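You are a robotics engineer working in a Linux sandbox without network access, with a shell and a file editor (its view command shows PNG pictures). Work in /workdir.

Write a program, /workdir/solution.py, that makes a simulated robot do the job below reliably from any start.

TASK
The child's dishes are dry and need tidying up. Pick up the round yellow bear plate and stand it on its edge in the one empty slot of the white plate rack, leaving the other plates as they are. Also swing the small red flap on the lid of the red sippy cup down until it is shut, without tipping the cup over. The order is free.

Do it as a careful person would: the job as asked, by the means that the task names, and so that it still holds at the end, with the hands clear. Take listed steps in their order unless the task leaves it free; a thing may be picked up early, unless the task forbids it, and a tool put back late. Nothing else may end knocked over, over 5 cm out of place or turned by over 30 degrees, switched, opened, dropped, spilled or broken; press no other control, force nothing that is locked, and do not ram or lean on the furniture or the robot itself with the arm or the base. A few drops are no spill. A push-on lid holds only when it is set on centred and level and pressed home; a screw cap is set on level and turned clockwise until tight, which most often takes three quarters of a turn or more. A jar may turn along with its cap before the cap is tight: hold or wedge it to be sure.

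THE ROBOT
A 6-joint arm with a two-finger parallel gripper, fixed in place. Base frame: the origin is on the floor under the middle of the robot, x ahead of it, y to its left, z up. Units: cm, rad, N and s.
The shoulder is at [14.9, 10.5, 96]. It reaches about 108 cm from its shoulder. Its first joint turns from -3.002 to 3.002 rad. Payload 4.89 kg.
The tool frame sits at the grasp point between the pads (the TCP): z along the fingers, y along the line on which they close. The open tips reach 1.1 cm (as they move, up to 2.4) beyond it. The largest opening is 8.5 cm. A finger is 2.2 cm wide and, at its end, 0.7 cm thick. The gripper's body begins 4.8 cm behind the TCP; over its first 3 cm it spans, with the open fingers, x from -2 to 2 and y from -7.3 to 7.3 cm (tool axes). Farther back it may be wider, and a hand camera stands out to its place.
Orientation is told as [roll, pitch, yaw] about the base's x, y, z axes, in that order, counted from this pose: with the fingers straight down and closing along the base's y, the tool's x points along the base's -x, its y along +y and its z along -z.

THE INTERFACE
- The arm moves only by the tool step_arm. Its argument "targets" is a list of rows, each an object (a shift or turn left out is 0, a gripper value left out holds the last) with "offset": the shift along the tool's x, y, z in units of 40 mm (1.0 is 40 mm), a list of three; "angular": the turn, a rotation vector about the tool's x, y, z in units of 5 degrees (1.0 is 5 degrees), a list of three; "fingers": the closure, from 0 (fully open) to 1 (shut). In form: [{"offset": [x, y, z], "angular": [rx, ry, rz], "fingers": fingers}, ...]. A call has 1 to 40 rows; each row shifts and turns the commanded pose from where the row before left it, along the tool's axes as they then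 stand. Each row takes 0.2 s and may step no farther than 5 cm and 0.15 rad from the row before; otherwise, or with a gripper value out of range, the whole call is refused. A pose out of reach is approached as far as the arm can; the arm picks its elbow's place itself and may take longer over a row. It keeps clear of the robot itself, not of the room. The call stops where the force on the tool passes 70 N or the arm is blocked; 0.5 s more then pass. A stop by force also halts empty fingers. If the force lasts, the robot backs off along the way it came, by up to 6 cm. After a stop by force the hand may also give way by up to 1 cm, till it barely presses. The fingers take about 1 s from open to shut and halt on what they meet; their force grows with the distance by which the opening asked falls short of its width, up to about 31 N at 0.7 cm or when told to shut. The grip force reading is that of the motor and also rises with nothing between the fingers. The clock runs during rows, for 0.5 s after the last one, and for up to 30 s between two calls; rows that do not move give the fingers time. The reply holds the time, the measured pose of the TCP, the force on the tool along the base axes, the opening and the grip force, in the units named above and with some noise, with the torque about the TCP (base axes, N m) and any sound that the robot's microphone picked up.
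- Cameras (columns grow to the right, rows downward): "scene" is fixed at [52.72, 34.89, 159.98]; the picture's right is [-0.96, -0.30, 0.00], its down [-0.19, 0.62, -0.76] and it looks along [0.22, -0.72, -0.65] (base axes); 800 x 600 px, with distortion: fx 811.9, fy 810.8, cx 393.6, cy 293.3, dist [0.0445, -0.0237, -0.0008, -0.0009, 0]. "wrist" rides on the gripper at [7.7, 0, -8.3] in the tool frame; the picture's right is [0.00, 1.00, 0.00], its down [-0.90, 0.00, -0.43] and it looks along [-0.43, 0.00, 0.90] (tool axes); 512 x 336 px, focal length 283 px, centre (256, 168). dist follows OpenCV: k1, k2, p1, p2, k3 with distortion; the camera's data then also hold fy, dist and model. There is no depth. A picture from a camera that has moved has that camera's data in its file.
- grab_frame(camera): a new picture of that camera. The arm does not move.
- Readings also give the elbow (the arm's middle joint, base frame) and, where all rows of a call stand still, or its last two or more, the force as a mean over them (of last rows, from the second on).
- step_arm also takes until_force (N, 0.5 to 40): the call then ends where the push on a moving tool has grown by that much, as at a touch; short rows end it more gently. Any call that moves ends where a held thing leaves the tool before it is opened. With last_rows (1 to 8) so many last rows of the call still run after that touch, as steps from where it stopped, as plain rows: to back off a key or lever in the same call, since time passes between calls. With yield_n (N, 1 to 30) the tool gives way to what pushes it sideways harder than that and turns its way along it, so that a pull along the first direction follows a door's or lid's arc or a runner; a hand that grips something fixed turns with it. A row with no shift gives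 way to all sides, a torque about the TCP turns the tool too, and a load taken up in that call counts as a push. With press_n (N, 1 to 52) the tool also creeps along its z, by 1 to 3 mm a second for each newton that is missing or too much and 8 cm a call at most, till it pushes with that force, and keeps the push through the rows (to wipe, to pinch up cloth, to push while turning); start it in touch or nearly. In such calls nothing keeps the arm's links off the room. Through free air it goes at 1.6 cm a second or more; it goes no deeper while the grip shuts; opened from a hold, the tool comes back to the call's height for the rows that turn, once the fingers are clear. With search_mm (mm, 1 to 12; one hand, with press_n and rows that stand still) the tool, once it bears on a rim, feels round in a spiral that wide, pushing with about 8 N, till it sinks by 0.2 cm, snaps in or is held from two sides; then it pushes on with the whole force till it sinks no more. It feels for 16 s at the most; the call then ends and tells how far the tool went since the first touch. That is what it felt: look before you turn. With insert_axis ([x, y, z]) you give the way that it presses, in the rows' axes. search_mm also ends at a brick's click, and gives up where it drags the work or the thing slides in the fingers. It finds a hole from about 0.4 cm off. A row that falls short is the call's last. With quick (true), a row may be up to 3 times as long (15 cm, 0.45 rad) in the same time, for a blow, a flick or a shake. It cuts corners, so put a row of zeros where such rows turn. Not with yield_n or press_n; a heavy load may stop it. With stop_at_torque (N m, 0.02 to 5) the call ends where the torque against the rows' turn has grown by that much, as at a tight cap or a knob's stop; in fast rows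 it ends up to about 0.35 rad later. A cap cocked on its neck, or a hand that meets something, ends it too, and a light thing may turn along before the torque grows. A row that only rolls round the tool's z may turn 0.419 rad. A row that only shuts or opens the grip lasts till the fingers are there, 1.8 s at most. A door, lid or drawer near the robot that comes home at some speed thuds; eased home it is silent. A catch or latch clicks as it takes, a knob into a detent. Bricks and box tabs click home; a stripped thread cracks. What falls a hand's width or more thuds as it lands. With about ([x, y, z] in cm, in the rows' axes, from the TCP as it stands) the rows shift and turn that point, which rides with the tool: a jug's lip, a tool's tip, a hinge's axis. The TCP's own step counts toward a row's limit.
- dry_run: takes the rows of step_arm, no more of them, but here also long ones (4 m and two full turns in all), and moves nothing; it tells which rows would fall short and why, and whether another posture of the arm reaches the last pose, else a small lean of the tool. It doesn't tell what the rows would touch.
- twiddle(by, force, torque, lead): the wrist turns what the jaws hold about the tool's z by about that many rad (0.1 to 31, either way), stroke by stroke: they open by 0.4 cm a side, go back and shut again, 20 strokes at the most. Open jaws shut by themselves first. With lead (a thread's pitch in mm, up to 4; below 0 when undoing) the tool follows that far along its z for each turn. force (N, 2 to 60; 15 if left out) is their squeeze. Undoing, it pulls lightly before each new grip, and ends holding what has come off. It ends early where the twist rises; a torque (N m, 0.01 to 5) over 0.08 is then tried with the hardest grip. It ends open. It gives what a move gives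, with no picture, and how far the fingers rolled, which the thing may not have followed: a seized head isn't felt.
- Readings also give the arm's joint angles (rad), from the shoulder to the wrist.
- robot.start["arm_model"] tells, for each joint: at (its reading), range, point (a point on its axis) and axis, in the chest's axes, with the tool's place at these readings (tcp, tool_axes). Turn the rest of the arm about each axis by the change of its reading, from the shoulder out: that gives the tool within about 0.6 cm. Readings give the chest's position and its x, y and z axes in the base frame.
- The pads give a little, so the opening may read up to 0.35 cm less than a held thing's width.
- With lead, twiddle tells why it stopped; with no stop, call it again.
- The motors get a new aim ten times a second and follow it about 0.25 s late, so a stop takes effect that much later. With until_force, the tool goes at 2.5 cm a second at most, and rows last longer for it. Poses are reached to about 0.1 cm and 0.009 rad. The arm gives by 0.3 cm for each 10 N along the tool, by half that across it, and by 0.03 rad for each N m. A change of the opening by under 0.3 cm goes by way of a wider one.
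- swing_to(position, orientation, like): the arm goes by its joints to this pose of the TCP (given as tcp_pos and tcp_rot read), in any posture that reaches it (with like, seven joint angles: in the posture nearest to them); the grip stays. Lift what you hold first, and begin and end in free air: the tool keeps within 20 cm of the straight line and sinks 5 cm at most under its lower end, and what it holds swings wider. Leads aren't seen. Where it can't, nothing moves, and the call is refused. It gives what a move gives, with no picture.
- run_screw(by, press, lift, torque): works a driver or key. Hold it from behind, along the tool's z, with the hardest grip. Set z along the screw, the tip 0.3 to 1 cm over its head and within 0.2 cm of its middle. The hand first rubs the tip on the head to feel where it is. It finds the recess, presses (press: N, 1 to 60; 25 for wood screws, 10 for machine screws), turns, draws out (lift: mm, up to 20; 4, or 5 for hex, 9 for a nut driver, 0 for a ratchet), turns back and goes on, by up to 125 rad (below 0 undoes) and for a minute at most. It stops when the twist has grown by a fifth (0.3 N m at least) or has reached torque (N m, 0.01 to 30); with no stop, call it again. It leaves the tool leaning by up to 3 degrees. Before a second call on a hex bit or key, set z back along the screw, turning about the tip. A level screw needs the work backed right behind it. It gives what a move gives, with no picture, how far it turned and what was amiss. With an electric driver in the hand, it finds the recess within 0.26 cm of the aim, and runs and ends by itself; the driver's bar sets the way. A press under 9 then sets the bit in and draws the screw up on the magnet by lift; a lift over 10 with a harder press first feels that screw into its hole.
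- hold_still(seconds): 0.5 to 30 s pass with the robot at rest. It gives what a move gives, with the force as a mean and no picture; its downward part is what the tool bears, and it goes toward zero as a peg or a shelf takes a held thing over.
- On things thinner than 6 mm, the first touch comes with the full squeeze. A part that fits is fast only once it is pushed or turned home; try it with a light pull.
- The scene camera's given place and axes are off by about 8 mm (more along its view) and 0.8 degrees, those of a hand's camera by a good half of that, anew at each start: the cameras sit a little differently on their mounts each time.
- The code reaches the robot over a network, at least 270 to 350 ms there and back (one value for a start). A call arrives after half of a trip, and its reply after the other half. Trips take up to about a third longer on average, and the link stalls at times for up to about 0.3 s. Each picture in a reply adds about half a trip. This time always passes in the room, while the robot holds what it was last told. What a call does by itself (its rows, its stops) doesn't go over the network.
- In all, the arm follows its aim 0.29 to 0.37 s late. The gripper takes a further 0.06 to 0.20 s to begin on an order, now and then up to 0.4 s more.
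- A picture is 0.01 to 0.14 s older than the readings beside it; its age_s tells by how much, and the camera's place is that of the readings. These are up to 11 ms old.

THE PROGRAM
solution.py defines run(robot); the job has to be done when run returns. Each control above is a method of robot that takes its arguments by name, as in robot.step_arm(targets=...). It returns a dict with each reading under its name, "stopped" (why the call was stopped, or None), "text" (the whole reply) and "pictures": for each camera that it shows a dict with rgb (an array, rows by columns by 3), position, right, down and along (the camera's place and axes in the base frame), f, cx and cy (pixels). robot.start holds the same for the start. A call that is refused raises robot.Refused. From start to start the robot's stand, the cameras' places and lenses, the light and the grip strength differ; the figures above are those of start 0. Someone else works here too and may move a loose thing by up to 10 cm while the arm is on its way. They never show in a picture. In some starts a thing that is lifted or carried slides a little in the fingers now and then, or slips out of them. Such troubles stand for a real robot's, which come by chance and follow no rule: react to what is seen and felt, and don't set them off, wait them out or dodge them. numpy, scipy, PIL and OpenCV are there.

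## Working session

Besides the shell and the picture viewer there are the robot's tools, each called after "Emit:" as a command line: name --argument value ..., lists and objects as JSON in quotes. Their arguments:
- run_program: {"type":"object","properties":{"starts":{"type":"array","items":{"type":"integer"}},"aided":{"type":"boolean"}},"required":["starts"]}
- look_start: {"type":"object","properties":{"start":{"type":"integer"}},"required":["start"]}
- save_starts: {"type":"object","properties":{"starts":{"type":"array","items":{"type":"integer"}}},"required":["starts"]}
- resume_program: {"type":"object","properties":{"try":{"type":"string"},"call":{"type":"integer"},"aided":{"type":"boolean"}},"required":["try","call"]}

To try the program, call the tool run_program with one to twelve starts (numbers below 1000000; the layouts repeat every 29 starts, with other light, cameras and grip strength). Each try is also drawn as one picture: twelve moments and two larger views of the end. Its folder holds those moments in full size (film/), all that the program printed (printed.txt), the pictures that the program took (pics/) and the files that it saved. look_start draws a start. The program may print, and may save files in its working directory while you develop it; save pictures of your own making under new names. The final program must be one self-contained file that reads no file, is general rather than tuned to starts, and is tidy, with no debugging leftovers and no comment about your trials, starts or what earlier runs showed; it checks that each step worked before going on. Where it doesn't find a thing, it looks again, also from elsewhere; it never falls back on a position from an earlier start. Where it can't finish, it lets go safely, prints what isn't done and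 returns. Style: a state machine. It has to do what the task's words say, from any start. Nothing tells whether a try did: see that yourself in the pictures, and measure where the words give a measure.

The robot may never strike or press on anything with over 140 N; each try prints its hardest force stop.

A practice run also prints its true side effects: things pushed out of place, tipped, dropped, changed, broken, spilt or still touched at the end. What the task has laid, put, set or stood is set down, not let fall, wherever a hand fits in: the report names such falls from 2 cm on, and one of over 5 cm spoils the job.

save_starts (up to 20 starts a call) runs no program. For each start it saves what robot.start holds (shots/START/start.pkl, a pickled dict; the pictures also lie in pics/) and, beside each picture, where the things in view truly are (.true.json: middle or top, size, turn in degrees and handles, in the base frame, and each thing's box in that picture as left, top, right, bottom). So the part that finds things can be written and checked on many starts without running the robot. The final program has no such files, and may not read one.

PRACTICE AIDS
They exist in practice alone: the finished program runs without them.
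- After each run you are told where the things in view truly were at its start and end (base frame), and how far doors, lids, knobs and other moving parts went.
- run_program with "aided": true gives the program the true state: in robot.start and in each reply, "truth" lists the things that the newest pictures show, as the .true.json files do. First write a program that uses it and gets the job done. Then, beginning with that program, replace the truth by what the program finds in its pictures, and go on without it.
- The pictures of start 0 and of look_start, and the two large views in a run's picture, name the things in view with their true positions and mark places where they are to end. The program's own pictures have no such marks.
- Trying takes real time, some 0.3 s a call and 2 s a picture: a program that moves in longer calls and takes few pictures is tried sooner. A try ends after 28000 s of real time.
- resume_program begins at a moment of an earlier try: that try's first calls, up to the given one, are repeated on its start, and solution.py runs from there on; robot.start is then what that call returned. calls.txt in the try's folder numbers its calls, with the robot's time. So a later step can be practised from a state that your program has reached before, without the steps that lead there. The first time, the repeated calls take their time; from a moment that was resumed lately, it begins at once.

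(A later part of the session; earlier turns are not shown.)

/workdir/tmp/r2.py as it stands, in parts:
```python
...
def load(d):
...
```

View /workdir/runs/032_start209/film.png

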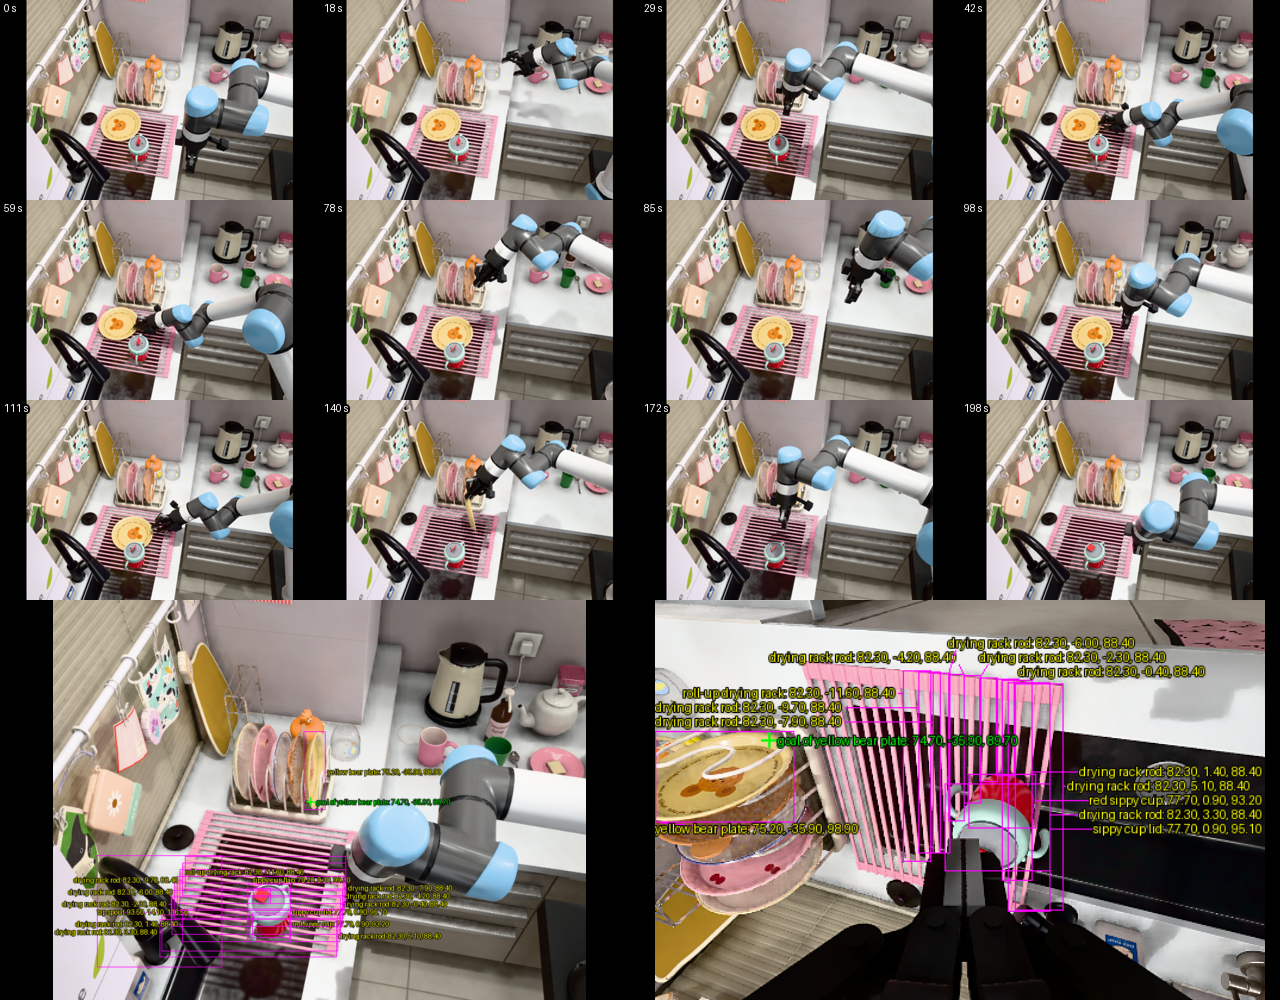

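```bash
cd /workdir && cat > tmp/marg.py <<'E'
import pickle,glob,sys,numpy as np,collections
np.set_printoptions(precision=2,suppress=True,linewidth=170)
D=collections.defaultdict(list)
for d in [d for r in sys.argv[1:] for d in sorted(glob.glob(f'runs/{r}_start*'))]:
    try: M=pickle.load(open(d+'/notes.pkl','rb'))
    except Exception: continue
    G=collections.defaultdict(list)
    for st,n,name,v in M: G[st,n,name].append(v)
    for (st,n,name),V in G.items():
        V=[v for v in V if v is not None]
        if name=='fit_plate' and st in('approach','grip','tip_up','lift','check_plate','regrip'):
            b=max(V,key=lambda v:v[2]); D[st+' plate share'].append(b[2])
            if st=='approach': D['approach plate shift (<0.8)'].append(np.linalg.norm(b[0]-b[3]))
        if name=='find_plate' and V: D[st+' find_plate share'].append(V[0][2])
        if name=='find_slot' and V: D['slot guess share (>.45)'].append(V[0][2])
        if name=='fit_slot_closely': D['slot share (>.65)'].append(V[0][2])
        if name=='fit_curve' and V: D['wire share (>.4)'].append(V[0][1]); D['wire shift (<.6)'].append(np.linalg.norm(V[0][0]))
        if name=='find_cup' and st=='check_flap': D['check_flap cup share (>.6)'].append(V[0][1] if V else 0)
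        if name=='fit_cup' and st=='shut_flap': D['shut cup share (>.5)'].append(V[0][1]); D['shut cup shift (<.5)'].append(np.linalg.norm(V[0][0]-V[0][2]))
        if name=='fit_flap': D['flap none' if not V else 'flap open' if V[0][2]>50 else 'flap shut (<8)'].append(V[0][2] if V else 1)
for k,v in D.items(): print('%-32s n=%3d min %.2f mean %.2f max %.2f'%(k,len(v),min(v),np.mean(v),max(v)))
E
python tmp/marg.py 032; sed -n '/def stand_up/,/def lift/p' runs/018_start46/solution.py; sed -n '/^STAND_UP/,/^BRING/p' runs/018_start46/moves.txt | grep -v -- "->" | cut -c1-130; sed -n '/^STAND_UP/,/^WITHDRAW/p' runs/018_start41/moves.txt | grep -v -- "->" | cut -c1-130 | head -12
```

```text
survey find_plate share          n= 25 min 0.79 mean 0.95 max 1.00
slot guess share (>.45)          n= 12 min 0.72 mean 0.79 max 0.82
slot share (>.65)                n= 12 min 0.85 mean 0.87 max 0.88
plan_grasp find_plate share      n= 13 min 0.96 mean 0.98 max 1.00
approach plate share             n= 26 min 0.72 mean 0.89 max 1.00
approach plate shift (<0.8)      n= 26 min 0.12 mean 0.23 max 0.35
grip plate share                 n= 13 min 0.60 mean 0.69 max 0.77
tip_up plate share               n= 13 min 0.61 mean 0.68 max 0.76
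lift plate share                 n= 12 min 0.63 mean 0.70 max 0.78
wire share (>.4)                 n= 12 min 0.82 mean 0.87 max 0.98
wire shift (<.6)                 n= 12 min 0.12 mean 0.19 max 0.24
check_plate plate share          n= 12 min 0.72 mean 0.84 max 0.89
check_flap cup share (>.6)       n= 24 min 0.85 mean 0.92 max 0.96
flap open                        n= 12 min 110.09 mean 111.95 max 114.62
shut cup share (>.5)             n= 12 min 0.82 mean 0.98 max 1.00
shut cup shift (<.5)             n= 12 min 0.12 mean 0.19 max 0.34
flap shut (<8)                   n= 12 min -5.66 mean -2.94 max -0.70
    def stand_up(self):
        """Tip the plate up on its far edge and turn it to face the way the other plates do."""
        tipping, turning = self.grasp.standing_up(self.arm.pose, self.held_plate(), self.slot)
        if not (self.carry(tipping) and self.carry(turning)):
            return State.WITHDRAW
        self.way_back = turning[::-1]
        return State.REGRIP if self.measure_held() else State.PUT_BACK

    def regrip(self):
        """Rest the plate on its edge, loosen the fingers and slide them as far over the wall as they go."""
        arm = self.arm
        if not self.carry(arm.pose.gently_to(self.holding_at(self.grasp.stand + 0.8 * Z))):
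            return State.WITHDRAW
        if arm.follow([arm.pose.shifted(-2.5 * Z)], step=0.15, touch=3) or not self.holding:
            return State.PUT_BACK if self.holding else State.WITHDRAW
        self.measure_held()
        plate = self.held_plate()
        deeper = Pose(arm.pose.at, wall_axes(-Z, plate.normal, self.grasp.side))
        deeper = deeper.backed_off(bite(deeper, plate) - FULL_BITE)
        arm.set_fingers(1.0)
        arm.follow([deeper], step=0.2, touch=3)
        arm.set_fingers(0.0)
        self.plate, self.grip_pose = plate, arm.pose
        if not self.holding:
            return State.WITHDRAW
        return State.LIFT if self.measure_held() else State.PUT_BACK

    def lift(self):
STAND_UP
   31 20  [75.52, -10.15, 103.05] F [0.8, 0.7, -0.7] w 0.41 t 62.6   
   32 40  [81.95, -10.33, 109.35] F [-0.6, -0.2, -4.1] w 0.41 t 71.6   
   33 pic {'camera': 'wrist'}
      TRUTH yellow bear plate [ 83.6 -10.1  99.4] 87.0 90 None
REGRIP
   34 2  [81.31, -10.27, 108.42] F [1.0, 0.1, -3.3] w 0.41 t 73.9   
   35 17 3 [81.33, -10.24, 108.22] F [0.6, 0.1, -2.2] w 0.41 t 75.9 stopped in row 6: the force on the tool changed by as much a  
   36 pic {'camera': 'wrist'}
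      TRUTH yellow bear plate [83.1 -9.9 98.2] 90.0 91 None
   37 1  [81.34, -10.25, 108.26] F [0.3, -0.4, 0.5] w 1.01 t 78.2   
   38 5 3 [81.67, -10.26, 107.73] F [1.0, 0.4, 0.0] w 1.01 t 80.1 stopped in row 5: the force on the tool changed by as much a  
   39 1  [81.66, -10.25, 107.9] F [0.0, 0.0, 2.5] w 0.42 t 81.7   
   40 pic {'camera': 'wrist'}
      TRUTH yellow bear plate [ 83.2 -10.5  98.1] 91.0 90 None
LIFT
   41 14  [67.75, -11.05, 122.96] F [-0.5, 0.2, -3.1] w 0.42 t 86.4   
   42 pic {'camera': 'wrist'}
      TRUTH yellow bear plate [ 69.2 -11.4 113.2] 90.0 90 None
BRING
STAND_UP
   31 20  [80.33, -15.15, 103.37] F [0.9, 0.5, -2.1] w 0.46 t 62.6   
   32 40  [85.08, -11.07, 108.42] F [0.2, 0.6, -3.3] w 0.46 t 67.4   REACH
PUT_BACK
   33 pic {'camera': 'wrist'}
      TRUTH yellow bear plate [ 86.6 -14.1  99.3] -149.0 62 None
   34 40 15 [85.01, -11.16, 95.37] F [1.4, -1.0, -1.3] w 0.46 t 76.7 stopped in row 39: the force on the tool changed by as much  
   35 15 4 [84.99, -11.25, 95.31] F [0.7, -0.7, -1.8] w 0.46 t 78.2 stopped in row 3: the force on the tool changed by as much a  
WITHDRAW
```

```bash
cd /workdir && cp solution.py tmp/dev_v4.py && cp clean.py tmp/final_v4.py && cp -r src src_v4 && cat > tmp/depth.py <<'E'
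import pickle,glob,sys,numpy as np,collections
from scipy.spatial.transform import Rotation
np.set_printoptions(precision=2,suppress=True,linewidth=170)
rows=[]
for d in [d for r in sys.argv[1:] for d in sorted(glob.glob(f'runs/{r}_start*'))]:
    M=pickle.load(open(d+'/notes.pkl','rb')); L=pickle.load(open(d+'/log.pkl','rb'))
    G=collections.defaultdict(list)
    for st,n,name,v in M:
        if name=='fit_plate' and st in('grip','tip_up','lift','regrip'): G[st,n].append(v)
    out=[]
    for (st,n),V in G.items():
        b=max(V,key=lambda v:v[2]); r=[r for s,r in L[:n] if 'tcp_pos' in r][-1]
        at=np.array(r['tcp_pos']); R=Rotation.from_euler('xyz',r['tcp_rot']).as_matrix()@np.diag([-1.,1,-1])
        t=[t for t in L[n-1][1].get('truth',[]) if t['name']=='yellow bear plate']
        v=(b[0]-at)@R[:,2]; tr=(np.array(t[0]['centre'])-at)@R[:,2] if t else np.nan
        out.append('%s %.1f/%.1f'%(st[0],v,tr)); rows.append((st,v,tr,b[2]))
    print(d[5:],' '.join(out))
for st in('grip','tip_up','lift','regrip'):
    e=np.array([(v-t,s_) for s,v,t,s_ in rows if s==st and t==t])
    if len(e): print(st,'vision-truth %.2f sd %.2f min %.2f max %.2f; least share %.2f'%(e[:,0].mean(),e[:,0].std(),e[:,0].min(),e[:,0].max(),e[:,1].min()))
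E
python tmp/depth.py 032; grep -A4 "^LIFT" runs/032_start200/moves.txt | grep -o "cpu [0-9.]*"
```

```text
032_start1011 g 7.3/7.9 t 7.3/7.9 l 8.1/8.7
032_start200 g 7.0/7.9 t 6.9/7.9 l 7.1/7.9
032_start201 g 7.1/7.8 t 7.4/7.7 l 7.2/8.0
032_start202 g 7.1/8.0 t 7.0/7.9 l 7.2/8.1
032_start203 g 7.0/7.9 t 7.0/7.8 l 7.2/8.1
032_start204 g 7.0/7.9 t 7.3/7.8 l 7.8/8.5
032_start205 g 7.1/8.0 t 7.0/7.9 l 7.2/8.1
032_start206 g 6.9/7.9 t 6.9/7.8 l 8.4/9.4
032_start207 g 7.1/8.0 t 6.9/7.9 l 7.4/8.3
032_start208 g 7.0/7.7 t 7.0/7.7 l 7.0/7.8
032_start209 g 7.4/8.2 t 7.4/8.1 g 7.0/7.9 t 7.0/7.9 l 7.6/8.4
032_start210 g 7.0/7.8 t 6.9/7.8 l 7.0/8.0
grip vision-truth -0.86 sd 0.09 min -1.01 max -0.68; least share 0.60
tip_up vision-truth -0.78 sd 0.20 min -1.04 max -0.31; least share 0.61
lift vision-truth -0.86 sd 0.11 min -1.04 max -0.64; least share 0.63
```

```bash
cd /workdir && ls && wc -l src/*.py && cat build.sh && cat src/f_job.py
```

```text
ba.py
build.sh
cal0.py
clean.py
data.py
e1.py
e2.py
e3.py
e4.py
e5.py
e6.py
e7.py
kin.py
lib.py
mk.sh
moves.txt
pics
runs
shots
sm.py
solution.py
src
src_v1
src_v2
src_v4
start0
tmp
tools.py
tv.py
x1.py
x2.py
x3.py
x4.py
  272 src/a_base.py
  110 src/b_plate.py
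   95 src/c_rack.py
  102 src/d_cup.py
  184 src/e_arm.py
  390 src/f_job.py
   55 src/z_dev.py
 1208 total
#!/bin/bash
cd /workdir; cat src/a_base.py src/b_plate.py src/c_rack.py src/d_cup.py src/e_arm.py src/f_job.py > clean.py
if [ "$1" = final ]; then cp clean.py solution.py; else cat clean.py src/z_dev.py $1 > solution.py; fi
python -c "import ast;ast.parse(open('solution.py').read())"


# ---------------------------------------------------------------- the job

class State(Enum):
    SURVEY = auto()
    MEASURE_SLOT = auto()
    PLAN_GRASP = auto()
    APPROACH = auto()
    GRIP = auto()
    TIP_UP = auto()
    LIFT = auto()
    ENTER = auto()
    HOLD_OVER_SLOT = auto()
    SEAT = auto()
    RELEASE = auto()
    CHECK_PLATE = auto()
    PUT_BACK = auto()
    WITHDRAW = auto()
    CHECK_FLAP = auto()
    SHUT_FLAP = auto()
    FINISH = auto()


class Job:
    """The state machine: each state is the method of its name, which returns the next state."""

    def __init__(self, robot):
        self.robot = robot
        self.arm = Arm(robot)
        self.gains = {}
        self.mount = np.zeros(6)
        self.counter = None  # its height
        self.plate = self.slot = self.cup = self.flap = self.grasp = None
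        self.way_back = []  # the poses by which the held plate returns to where it lay
        self.grip_pose = None  # the hand's pose that goes with self.plate while the plate is held
        self.to_do = ['plate', 'flap']
        self.not_done = []
        self.visits = Counter()
        self.view_shift = VIEW_SHIFTS[0]  # makes a state look from elsewhere each time it is visited

    def run(self):
        state = State.SURVEY
        while state is not State.FINISH:
            self.visits[state] += 1
            if self.visits[state] > MAX_VISITS:
                self.visits.clear()
                state = self.give_up(f'too many attempts at {state.name}')
                continue
            self.view_shift = VIEW_SHIFTS[self.visits[state] - 1]
            try:
                state = getattr(self, state.name.lower())()
            except (Hindered, self.robot.Refused) as trouble:
                print(f'{state.name}: {trouble}')
                state = State.PUT_BACK if self.holding and state is not State.PUT_BACK else State.WITHDRAW
        self.finish()

    def give_up(self, reason):
        if not self.to_do:
            return State.FINISH
        self.not_done.append((self.to_do.pop(0), reason))
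        return State.PUT_BACK if self.holding else State.WITHDRAW

    def next_part(self):
        if not self.to_do:
            return State.FINISH
        return State.CHECK_FLAP if self.to_do[0] == 'flap' and self.cup else State.SURVEY

    # ------------------------------------------------------------ looking and travelling

    def look(self, camera='wrist'):
        picture = self.robot.grab_frame(camera=camera)['pictures'][camera]
        if camera not in self.gains:
            self.gains[camera] = grey_gain(picture)
        return View(picture, self.gains[camera], self.mount if camera == 'wrist' else np.zeros(6))

    def travel(self, goal, opening=FULL_OPENING):
        """Go through free air, in an arc where the straight way passes close to something."""
        obstacles = obstacle_points([self.plate, self.slot, self.cup])
        start = self.arm.pose
        arcs = [[start.toward(goal, t).shifted(height * np.sin(np.pi * t) * Z) for t in moments(8)]
                for height in (0, 5, 10)]
        arcs.sort(key=lambda arc: -min(hand_clearance(obstacles, arc[:-1]), 3.0))
        self.arm.go(arcs[0], opening=opening)

    def look_from(self, eye, target, down=X, opening=FULL_OPENING):
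        self.travel(camera_pose(eye + self.view_shift, target, down), opening)
        return self.look()

    def look_at_slot(self, flank):
        """Look into the slot from ahead (0) or a flank (1 or -1), with the camera rolled differently for each."""
        eye = self.slot.place([-21.5, 1.5 * abs(flank) + 10.5 * flank, 29.5])
        return self.look_from(eye, self.slot.place([1, 0, 10]), heading(self.slot.yaw - 90 * flank))

    def spot_cup(self, views):
        if self.counter is None:
            return find_cup(views, SHOULDER[2] + np.arange(-24.0, 8, 2))
        return find_cup(views, self.counter + np.array([-2.0, 0.0, 2.0]))

    @property
    def holding(self):
        return self.grip_pose is not None and self.arm.pinches_wall

    def held_plate(self):
        return self.plate.carried(self.grip_pose, self.arm.pose)

    def holding_at(self, rise, aside=0.0):
        return placing(self.arm.pose, self.held_plate(), self.slot.upright_plate(rise, aside))

    def measure_held(self):
        """See where the plate sits in the hand now, as it may have slid or swung. True if its rim was seen."""
        view, held, along = self.look(), self.held_plate(), self.arm.pose.axes[:, 2]
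        tips = self.arm.pose.at + FINGER_TIP * along
        guesses = []
        for slide, swing in ((0, 0), (-0.6, 0), (0.7, 0), (1.4, 0), (1.4, 8), (1.4, 16), (0, -8), (0, -16)):
            rotation = turn(np.cross(held.centre - tips, along), swing)
            guesses.append(Plate(tips + rotation @ (held.centre + slide * along - tips), rotation @ held.normal))
        seen = best_seen([fit_plate([view], guess, reach, 0.15) for guess in guesses for reach in (0.8, 2.0)], 0.4)
        if seen:
            self.plate, self.grip_pose = seen, self.arm.pose
        return seen is not None

    def carry(self, path, **options):
        """Follow a path with the plate. False if the plate has left the hand."""
        arrived = self.arm.follow(path, **options)
        if self.holding and not arrived:
            raise Hindered('the plate did not get through')
        if not self.holding:
            print('The plate slipped out of the fingers.')
        return self.holding

    # ------------------------------------------------------------ states: finding things

    def survey(self):
        """Look over the counter, from one place after another, till all that is needed has been seen."""
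        wants_plate = self.to_do[0] == 'plate'
        scene = self.look('scene')
        glimpse = find_plate([scene], any_tilt=False)
        spots = [glimpse.centre] if glimpse else []
        spots += [SHOULDER + 75 * heading(way) - 6 * Z for way in (-20, 0, -40, 20)]
        views, plate, cup = [], None, None
        for spot in spots:
            pose = camera_pose(spot + [-37, 0, 44] + self.view_shift * [1, 4, 1], spot - 5 * X, X)
            if not self.arm.can_follow([pose]):
                continue
            self.travel(pose)
            views.append(self.look())
            if wants_plate:
                self.plate = plate = plate or find_plate(views[-1:])
                if plate and self.counter is None:
                    self.counter = plate.bottom
                if plate and not self.slot:
                    self.slot = best_seen([find_slot(view, self.counter) for view in views], 0)
            self.cup = cup = cup or self.spot_cup(views[-1:]) or self.spot_cup([scene])
            if wants_plate and plate and self.slot:
                return State.CHECK_PLATE if self.stands_in_slot(plate, 3.0) else State.MEASURE_SLOT
            if cup and not wants_plate:
                return State.CHECK_FLAP
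        missing = 'cup' if not wants_plate else 'empty slot' if plate else 'plate'
        return self.give_up(f'the {missing} was not to be seen')

    def measure_slot(self):
        """Measure the slot closely, and with it how the camera sits on the hand."""
        if self.slot.measured:
            return State.PLAN_GRASP
        views = [self.look_at_slot(flank) for flank in (1, 0, -1)]
        slot, mount = fit_slot_closely(views, self.slot)
        if slot.share < 0.65:
            self.slot = best_seen([find_slot(view, self.counter) for view in views], 0)
            return State.SURVEY
        self.slot, self.mount, self.counter = replace(slot, measured=True), mount, slot.origin[2]
        return State.PLAN_GRASP

    # ------------------------------------------------------------ states: the plate

    def plan_grasp(self):
        """Measure the plate and choose where on its rim to take it."""
        aim = self.plate.centre
        views = [self.look_from(aim + [-24, side, 31], aim - 2 * X) for side in (-5, 5)]
        self.plate = find_plate(views)
        self.cup = self.spot_cup(views) or self.cup
        if self.plate is None:
            return State.SURVEY
        if self.stands_in_slot(self.plate, 3.0):
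            return State.CHECK_PLATE
        if np.linalg.norm(self.plate.centre - aim) > 6:
            return State.PLAN_GRASP
        for grasp, path in ranked_grasps(self.plate, self.slot, obstacle_points([self.slot, self.cup]))[:80]:
            if self.arm.can_follow(path, spare=1.0):
                self.grasp = grasp
                return State.APPROACH
        print('There is no clear way to take the plate as it lies.')
        return State.SURVEY

    def approach(self):
        """Bring the open fingers down beside the rim, watching that neither plate nor cup has been moved."""
        cup_before = self.spot_cup([self.look('scene')])

        def all_in_place():
            plate, scene = fit_plate([self.look()], self.plate, 1.0, 0.02), self.look('scene')
            cup = self.spot_cup([scene])
            return (plate.share > 0.45 and np.linalg.norm(plate.centre - self.plate.centre) < 0.8
                    and not (cup and cup_before and scene.apart(cup.top, cup_before.top) > 1.5))

        self.travel(self.grasp.hover(), GRIP_OPENING)
        if not all_in_place():
            return State.PLAN_GRASP
        self.arm.go([self.grasp.beside(2.5)], touch=4)
        return State.GRIP if all_in_place() else State.WITHDRAW

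    def grip(self):
        """Feel for the mat, slide the lower finger under the wall and shut the upper one on it."""
        arm, grasp = self.arm, self.grasp
        arm.go([grasp.beside(0.7)], step=0.5, touch=4)
        if self.plate.tilt < 3 and not arm.follow([grasp.beside(-0.5)], step=0.15, touch=3):
            grasp.plate.centre[2] += arm.pose.at[2] - grasp.beside(0).at[2]
        for height in (0.15, 0.35):
            arm.follow([arm.pose.shifted((grasp.beside(height).at - arm.pose.at) @ self.plate.normal
                                         * self.plate.normal)])
            if arm.follow([grasp.around(height)], step=0.4, touch=8):
                break
        short = (grasp.around().at - arm.pose.at) @ grasp.inward
        if short > 1.5:
            return State.WITHDRAW
        for sink, opening in ((0.15, 1.8), (0.25, 0.7)):
            arm.follow([grasp.around(height - sink, opening).shifted(-short * grasp.inward)], opening=opening)
        arm.set_fingers(0.0)
        self.grip_pose, self.way_back = arm.pose, []
        return State.TIP_UP if self.holding and self.measure_held() else State.WITHDRAW

    def tip_up(self):
        """Tip the plate up on its far edge, and see that it stays deep in the fingers."""
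        if not self.carry(self.grasp.tipping(self.arm.pose, self.held_plate())):
            return State.WITHDRAW
        expected = self.held_plate()
        if not self.measure_held():
            return State.PUT_BACK
        slide = (self.plate.centre - expected.centre) @ self.arm.pose.axes[:, 2]
        if slide > MAX_SLIDE and self.visits[State.TIP_UP] < MAX_VISITS / 2:
            print('The plate has slid in the fingers and is taken anew.')
            return State.PUT_BACK
        return State.LIFT

    def lift(self):
        """Lift the plate beside the rack and turn it upright."""
        path = self.grasp.lifting(self.arm.pose, self.held_plate(), self.slot)
        self.way_back = path[::-1]
        if not self.carry(path):
            return State.WITHDRAW
        return State.ENTER if self.measure_held() else State.PUT_BACK

    def enter(self):
        """Feel the plate's way in between the wires, till it hangs just over the bottom of the slot."""
        _, aside, height = self.slot.local(self.held_plate().centre)
        outside, inside = self.holding_at(height - SEAT_HEIGHT, aside), self.holding_at(RISE_IN_SLOT)
        if not self.carry(self.arm.pose.gently_to(outside)):
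            return State.WITHDRAW
        if self.arm.follow([inside], step=0.6, touch=4) and shows_front_wire(self.look(), self.slot):
            return State.SEAT
        if not self.holding:
            return State.WITHDRAW
        print('The plate did not get into the slot.')
        return State.HOLD_OVER_SLOT if self.carry([outside], step=1.0) else State.WITHDRAW

    def hold_over_slot(self):
        """Bring the plate over the slot, and see from there whether the rack has been moved."""
        over = self.holding_at(RISE_OVER_SLOT)
        raised = self.arm.pose.shifted((over.at[2] - self.arm.pose.at[2]) * Z)
        if not self.carry(self.arm.pose.gently_to(raised) + raised.gently_to(over)):
            return State.WITHDRAW
        if shows_front_wire(self.look(), self.slot):
            return State.ENTER if self.measure_held() else State.PUT_BACK
        print('The slot is not seen where it was.')
        self.slot = None
        return State.PUT_BACK

    def seat(self):
        """Lower the plate till the bottom of the slot bears it."""
        self.arm.follow([self.holding_at(-RISE_IN_SLOT)], step=0.2, touch=4)
        if not self.holding:
            return State.WITHDRAW
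        if self.arm.stopped:
            return State.RELEASE
        print('The plate did not find the bottom of the slot.')
        return State.HOLD_OVER_SLOT

    def release(self):
        """Lean the plate back toward the wire behind it, let go and draw the fingers off."""
        foot = self.held_plate().centre - PLATE_RADIUS * Z
        self.arm.follow([self.arm.pose.turned(turn(heading(self.slot.yaw + 90), 4), foot)], step=0.3, touch=3)
        self.arm.set_fingers(1.7)
        self.plate, self.grip_pose = self.held_plate(), None
        self.arm.go([self.arm.pose.backed_off(7)], step=1.0)
        return State.CHECK_PLATE

    def stands_in_slot(self, plate, tolerance):
        middle = plate.centre - PLATE_DEPTH / 2 * plate.normal
        return (np.all(np.abs(middle - self.slot.place([0, 0, SEAT_HEIGHT])) < tolerance)
                and angle_between(plate.normal, -heading(self.slot.yaw)) < 20)

    def check_plate(self):
        """See that the plate stands upright in the slot by itself."""
        expected = Plate(self.slot.place([-0.5, 0, SEAT_HEIGHT]), turn(Z, self.slot.yaw) @ turn(Y, 5) @ -X)
        for flank in (0, 1):
            seen = fit_plate([self.look_at_slot(flank)], expected, 2.0, 0.2)
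            if seen.share > 0.55 and self.stands_in_slot(seen, 1.5):
                self.plate = seen
                self.to_do.remove('plate')
                return self.next_part()
        return State.SURVEY

    def put_back(self):
        """Take the plate back along its way and lay it down where it was."""
        arm, lying = self.arm, self.grasp.plate
        reached = np.argmin([arm.pose.distance_to(pose) for pose in self.way_back] or [0])
        way = [pose for pose in self.way_back[reached:]
               if self.plate.carried(self.grip_pose, pose).bottom > lying.bottom + 1]
        if way:
            above = way[0].shifted(max(0, arm.pose.at[2] - way[0].at[2]) * Z)
            self.carry(arm.pose.gently_to(above) + above.gently_to(way[0]) + way)
        for gap in (0.6, 1.3, 2.0):
            if not self.holding:
                return State.WITHDRAW
            self.measure_held()
            held = self.held_plate()
            laying = rocking(arm.pose, held, placing(arm.pose, held, lying), lying.bottom + gap)
            if arm.follow(laying, step=0.5, touch=10):
                break
        arm.follow([arm.pose.shifted(-4 * Z)], step=0.2, touch=4)
        return State.WITHDRAW

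    def withdraw(self):
        """Open the fingers a little, and draw them back the way they point."""
        self.grip_pose = None
        if self.arm.opening < 1.2:
            self.arm.set_fingers(1.2)
        clear = self.arm.pose.backed_off(7)
        self.arm.follow([clear], step=1.0, touch=15)
        self.arm.follow([clear.shifted([-5, 0, 6])], step=2.0)
        return self.next_part()

    # ------------------------------------------------------------ states: the flap

    def check_flap(self):
        """Measure the cup and how its flap stands."""
        aim = self.cup.top
        views = [self.look_from(aim + eye, aim, opening=0.0) for eye in ([-12, -7, 22], [-13, 5, 18])]
        self.cup = cup = self.spot_cup(views)
        if cup is None:
            return State.SURVEY
        self.flap = fit_flap(views, cup) if cup.share > 0.6 and np.linalg.norm(cup.top - aim) < 4 else None
        if self.flap is None:
            return State.CHECK_FLAP
        if self.flap.angle > FLAP_SHUT_ANGLE:
            return State.SHUT_FLAP
        self.to_do.remove('flap')
        return self.next_part()

    def shut_flap(self):
        """With shut fingers, sweep the flap over from behind and press it lightly onto the spout."""
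        arm, flap = self.arm, self.flap
        for lean in (0, 15, 30):
            axes = turn(Y, -lean) @ turn(Z, (flap.yaw + 90) % 180 - 90) @ FINGERS_DOWN
            base = flap.hinge - FINGER_TIP * axes[:, 2] + FINGER_WIDTH / 2 * np.sin(np.radians(lean)) * Z
            above, behind, past, pressed = (Pose(base + along * heading(flap.yaw) + height * Z, axes) for along, height
                                            in ((-3.4, 6.5), (-3.4, 1.25), (1.15, 1.2), (1.45, -0.5)))
            if arm.can_follow([above, behind, past, pressed]):
                break
        else:
            return self.give_up('the flap is out of reach')
        self.travel(above, opening=0.0)
        seen = fit_cup([self.look()], self.cup, 0.1)
        if seen.share > 0.5 and np.linalg.norm(seen.top - self.cup.top) < 0.5:
            if arm.follow([behind], step=0.5, touch=3) and arm.follow([past], step=0.5, touch=3):
                arm.follow([pressed], step=0.2, touch=6)
            arm.go([arm.pose.shifted((above.at[2] - arm.pose.at[2]) * Z)], step=2.0)
        return State.CHECK_FLAP

    def finish(self):
        """Take the hand clear and tell how the job stands."""
        self.arm.follow([self.arm.pose.shifted([-12, 0, 8])], step=3.0)
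        parts = {'plate': 'the yellow plate does not stand in the rack', 'flap': "the sippy cup's flap is not shut"}
        for part, reason in self.not_done:
            print(f'Not done: {parts[part]} ({reason}).')
        if not self.not_done:
            print("Done: the yellow plate stands in the rack and the sippy cup's flap is shut.")


def run(robot):
    Job(robot).run()
```

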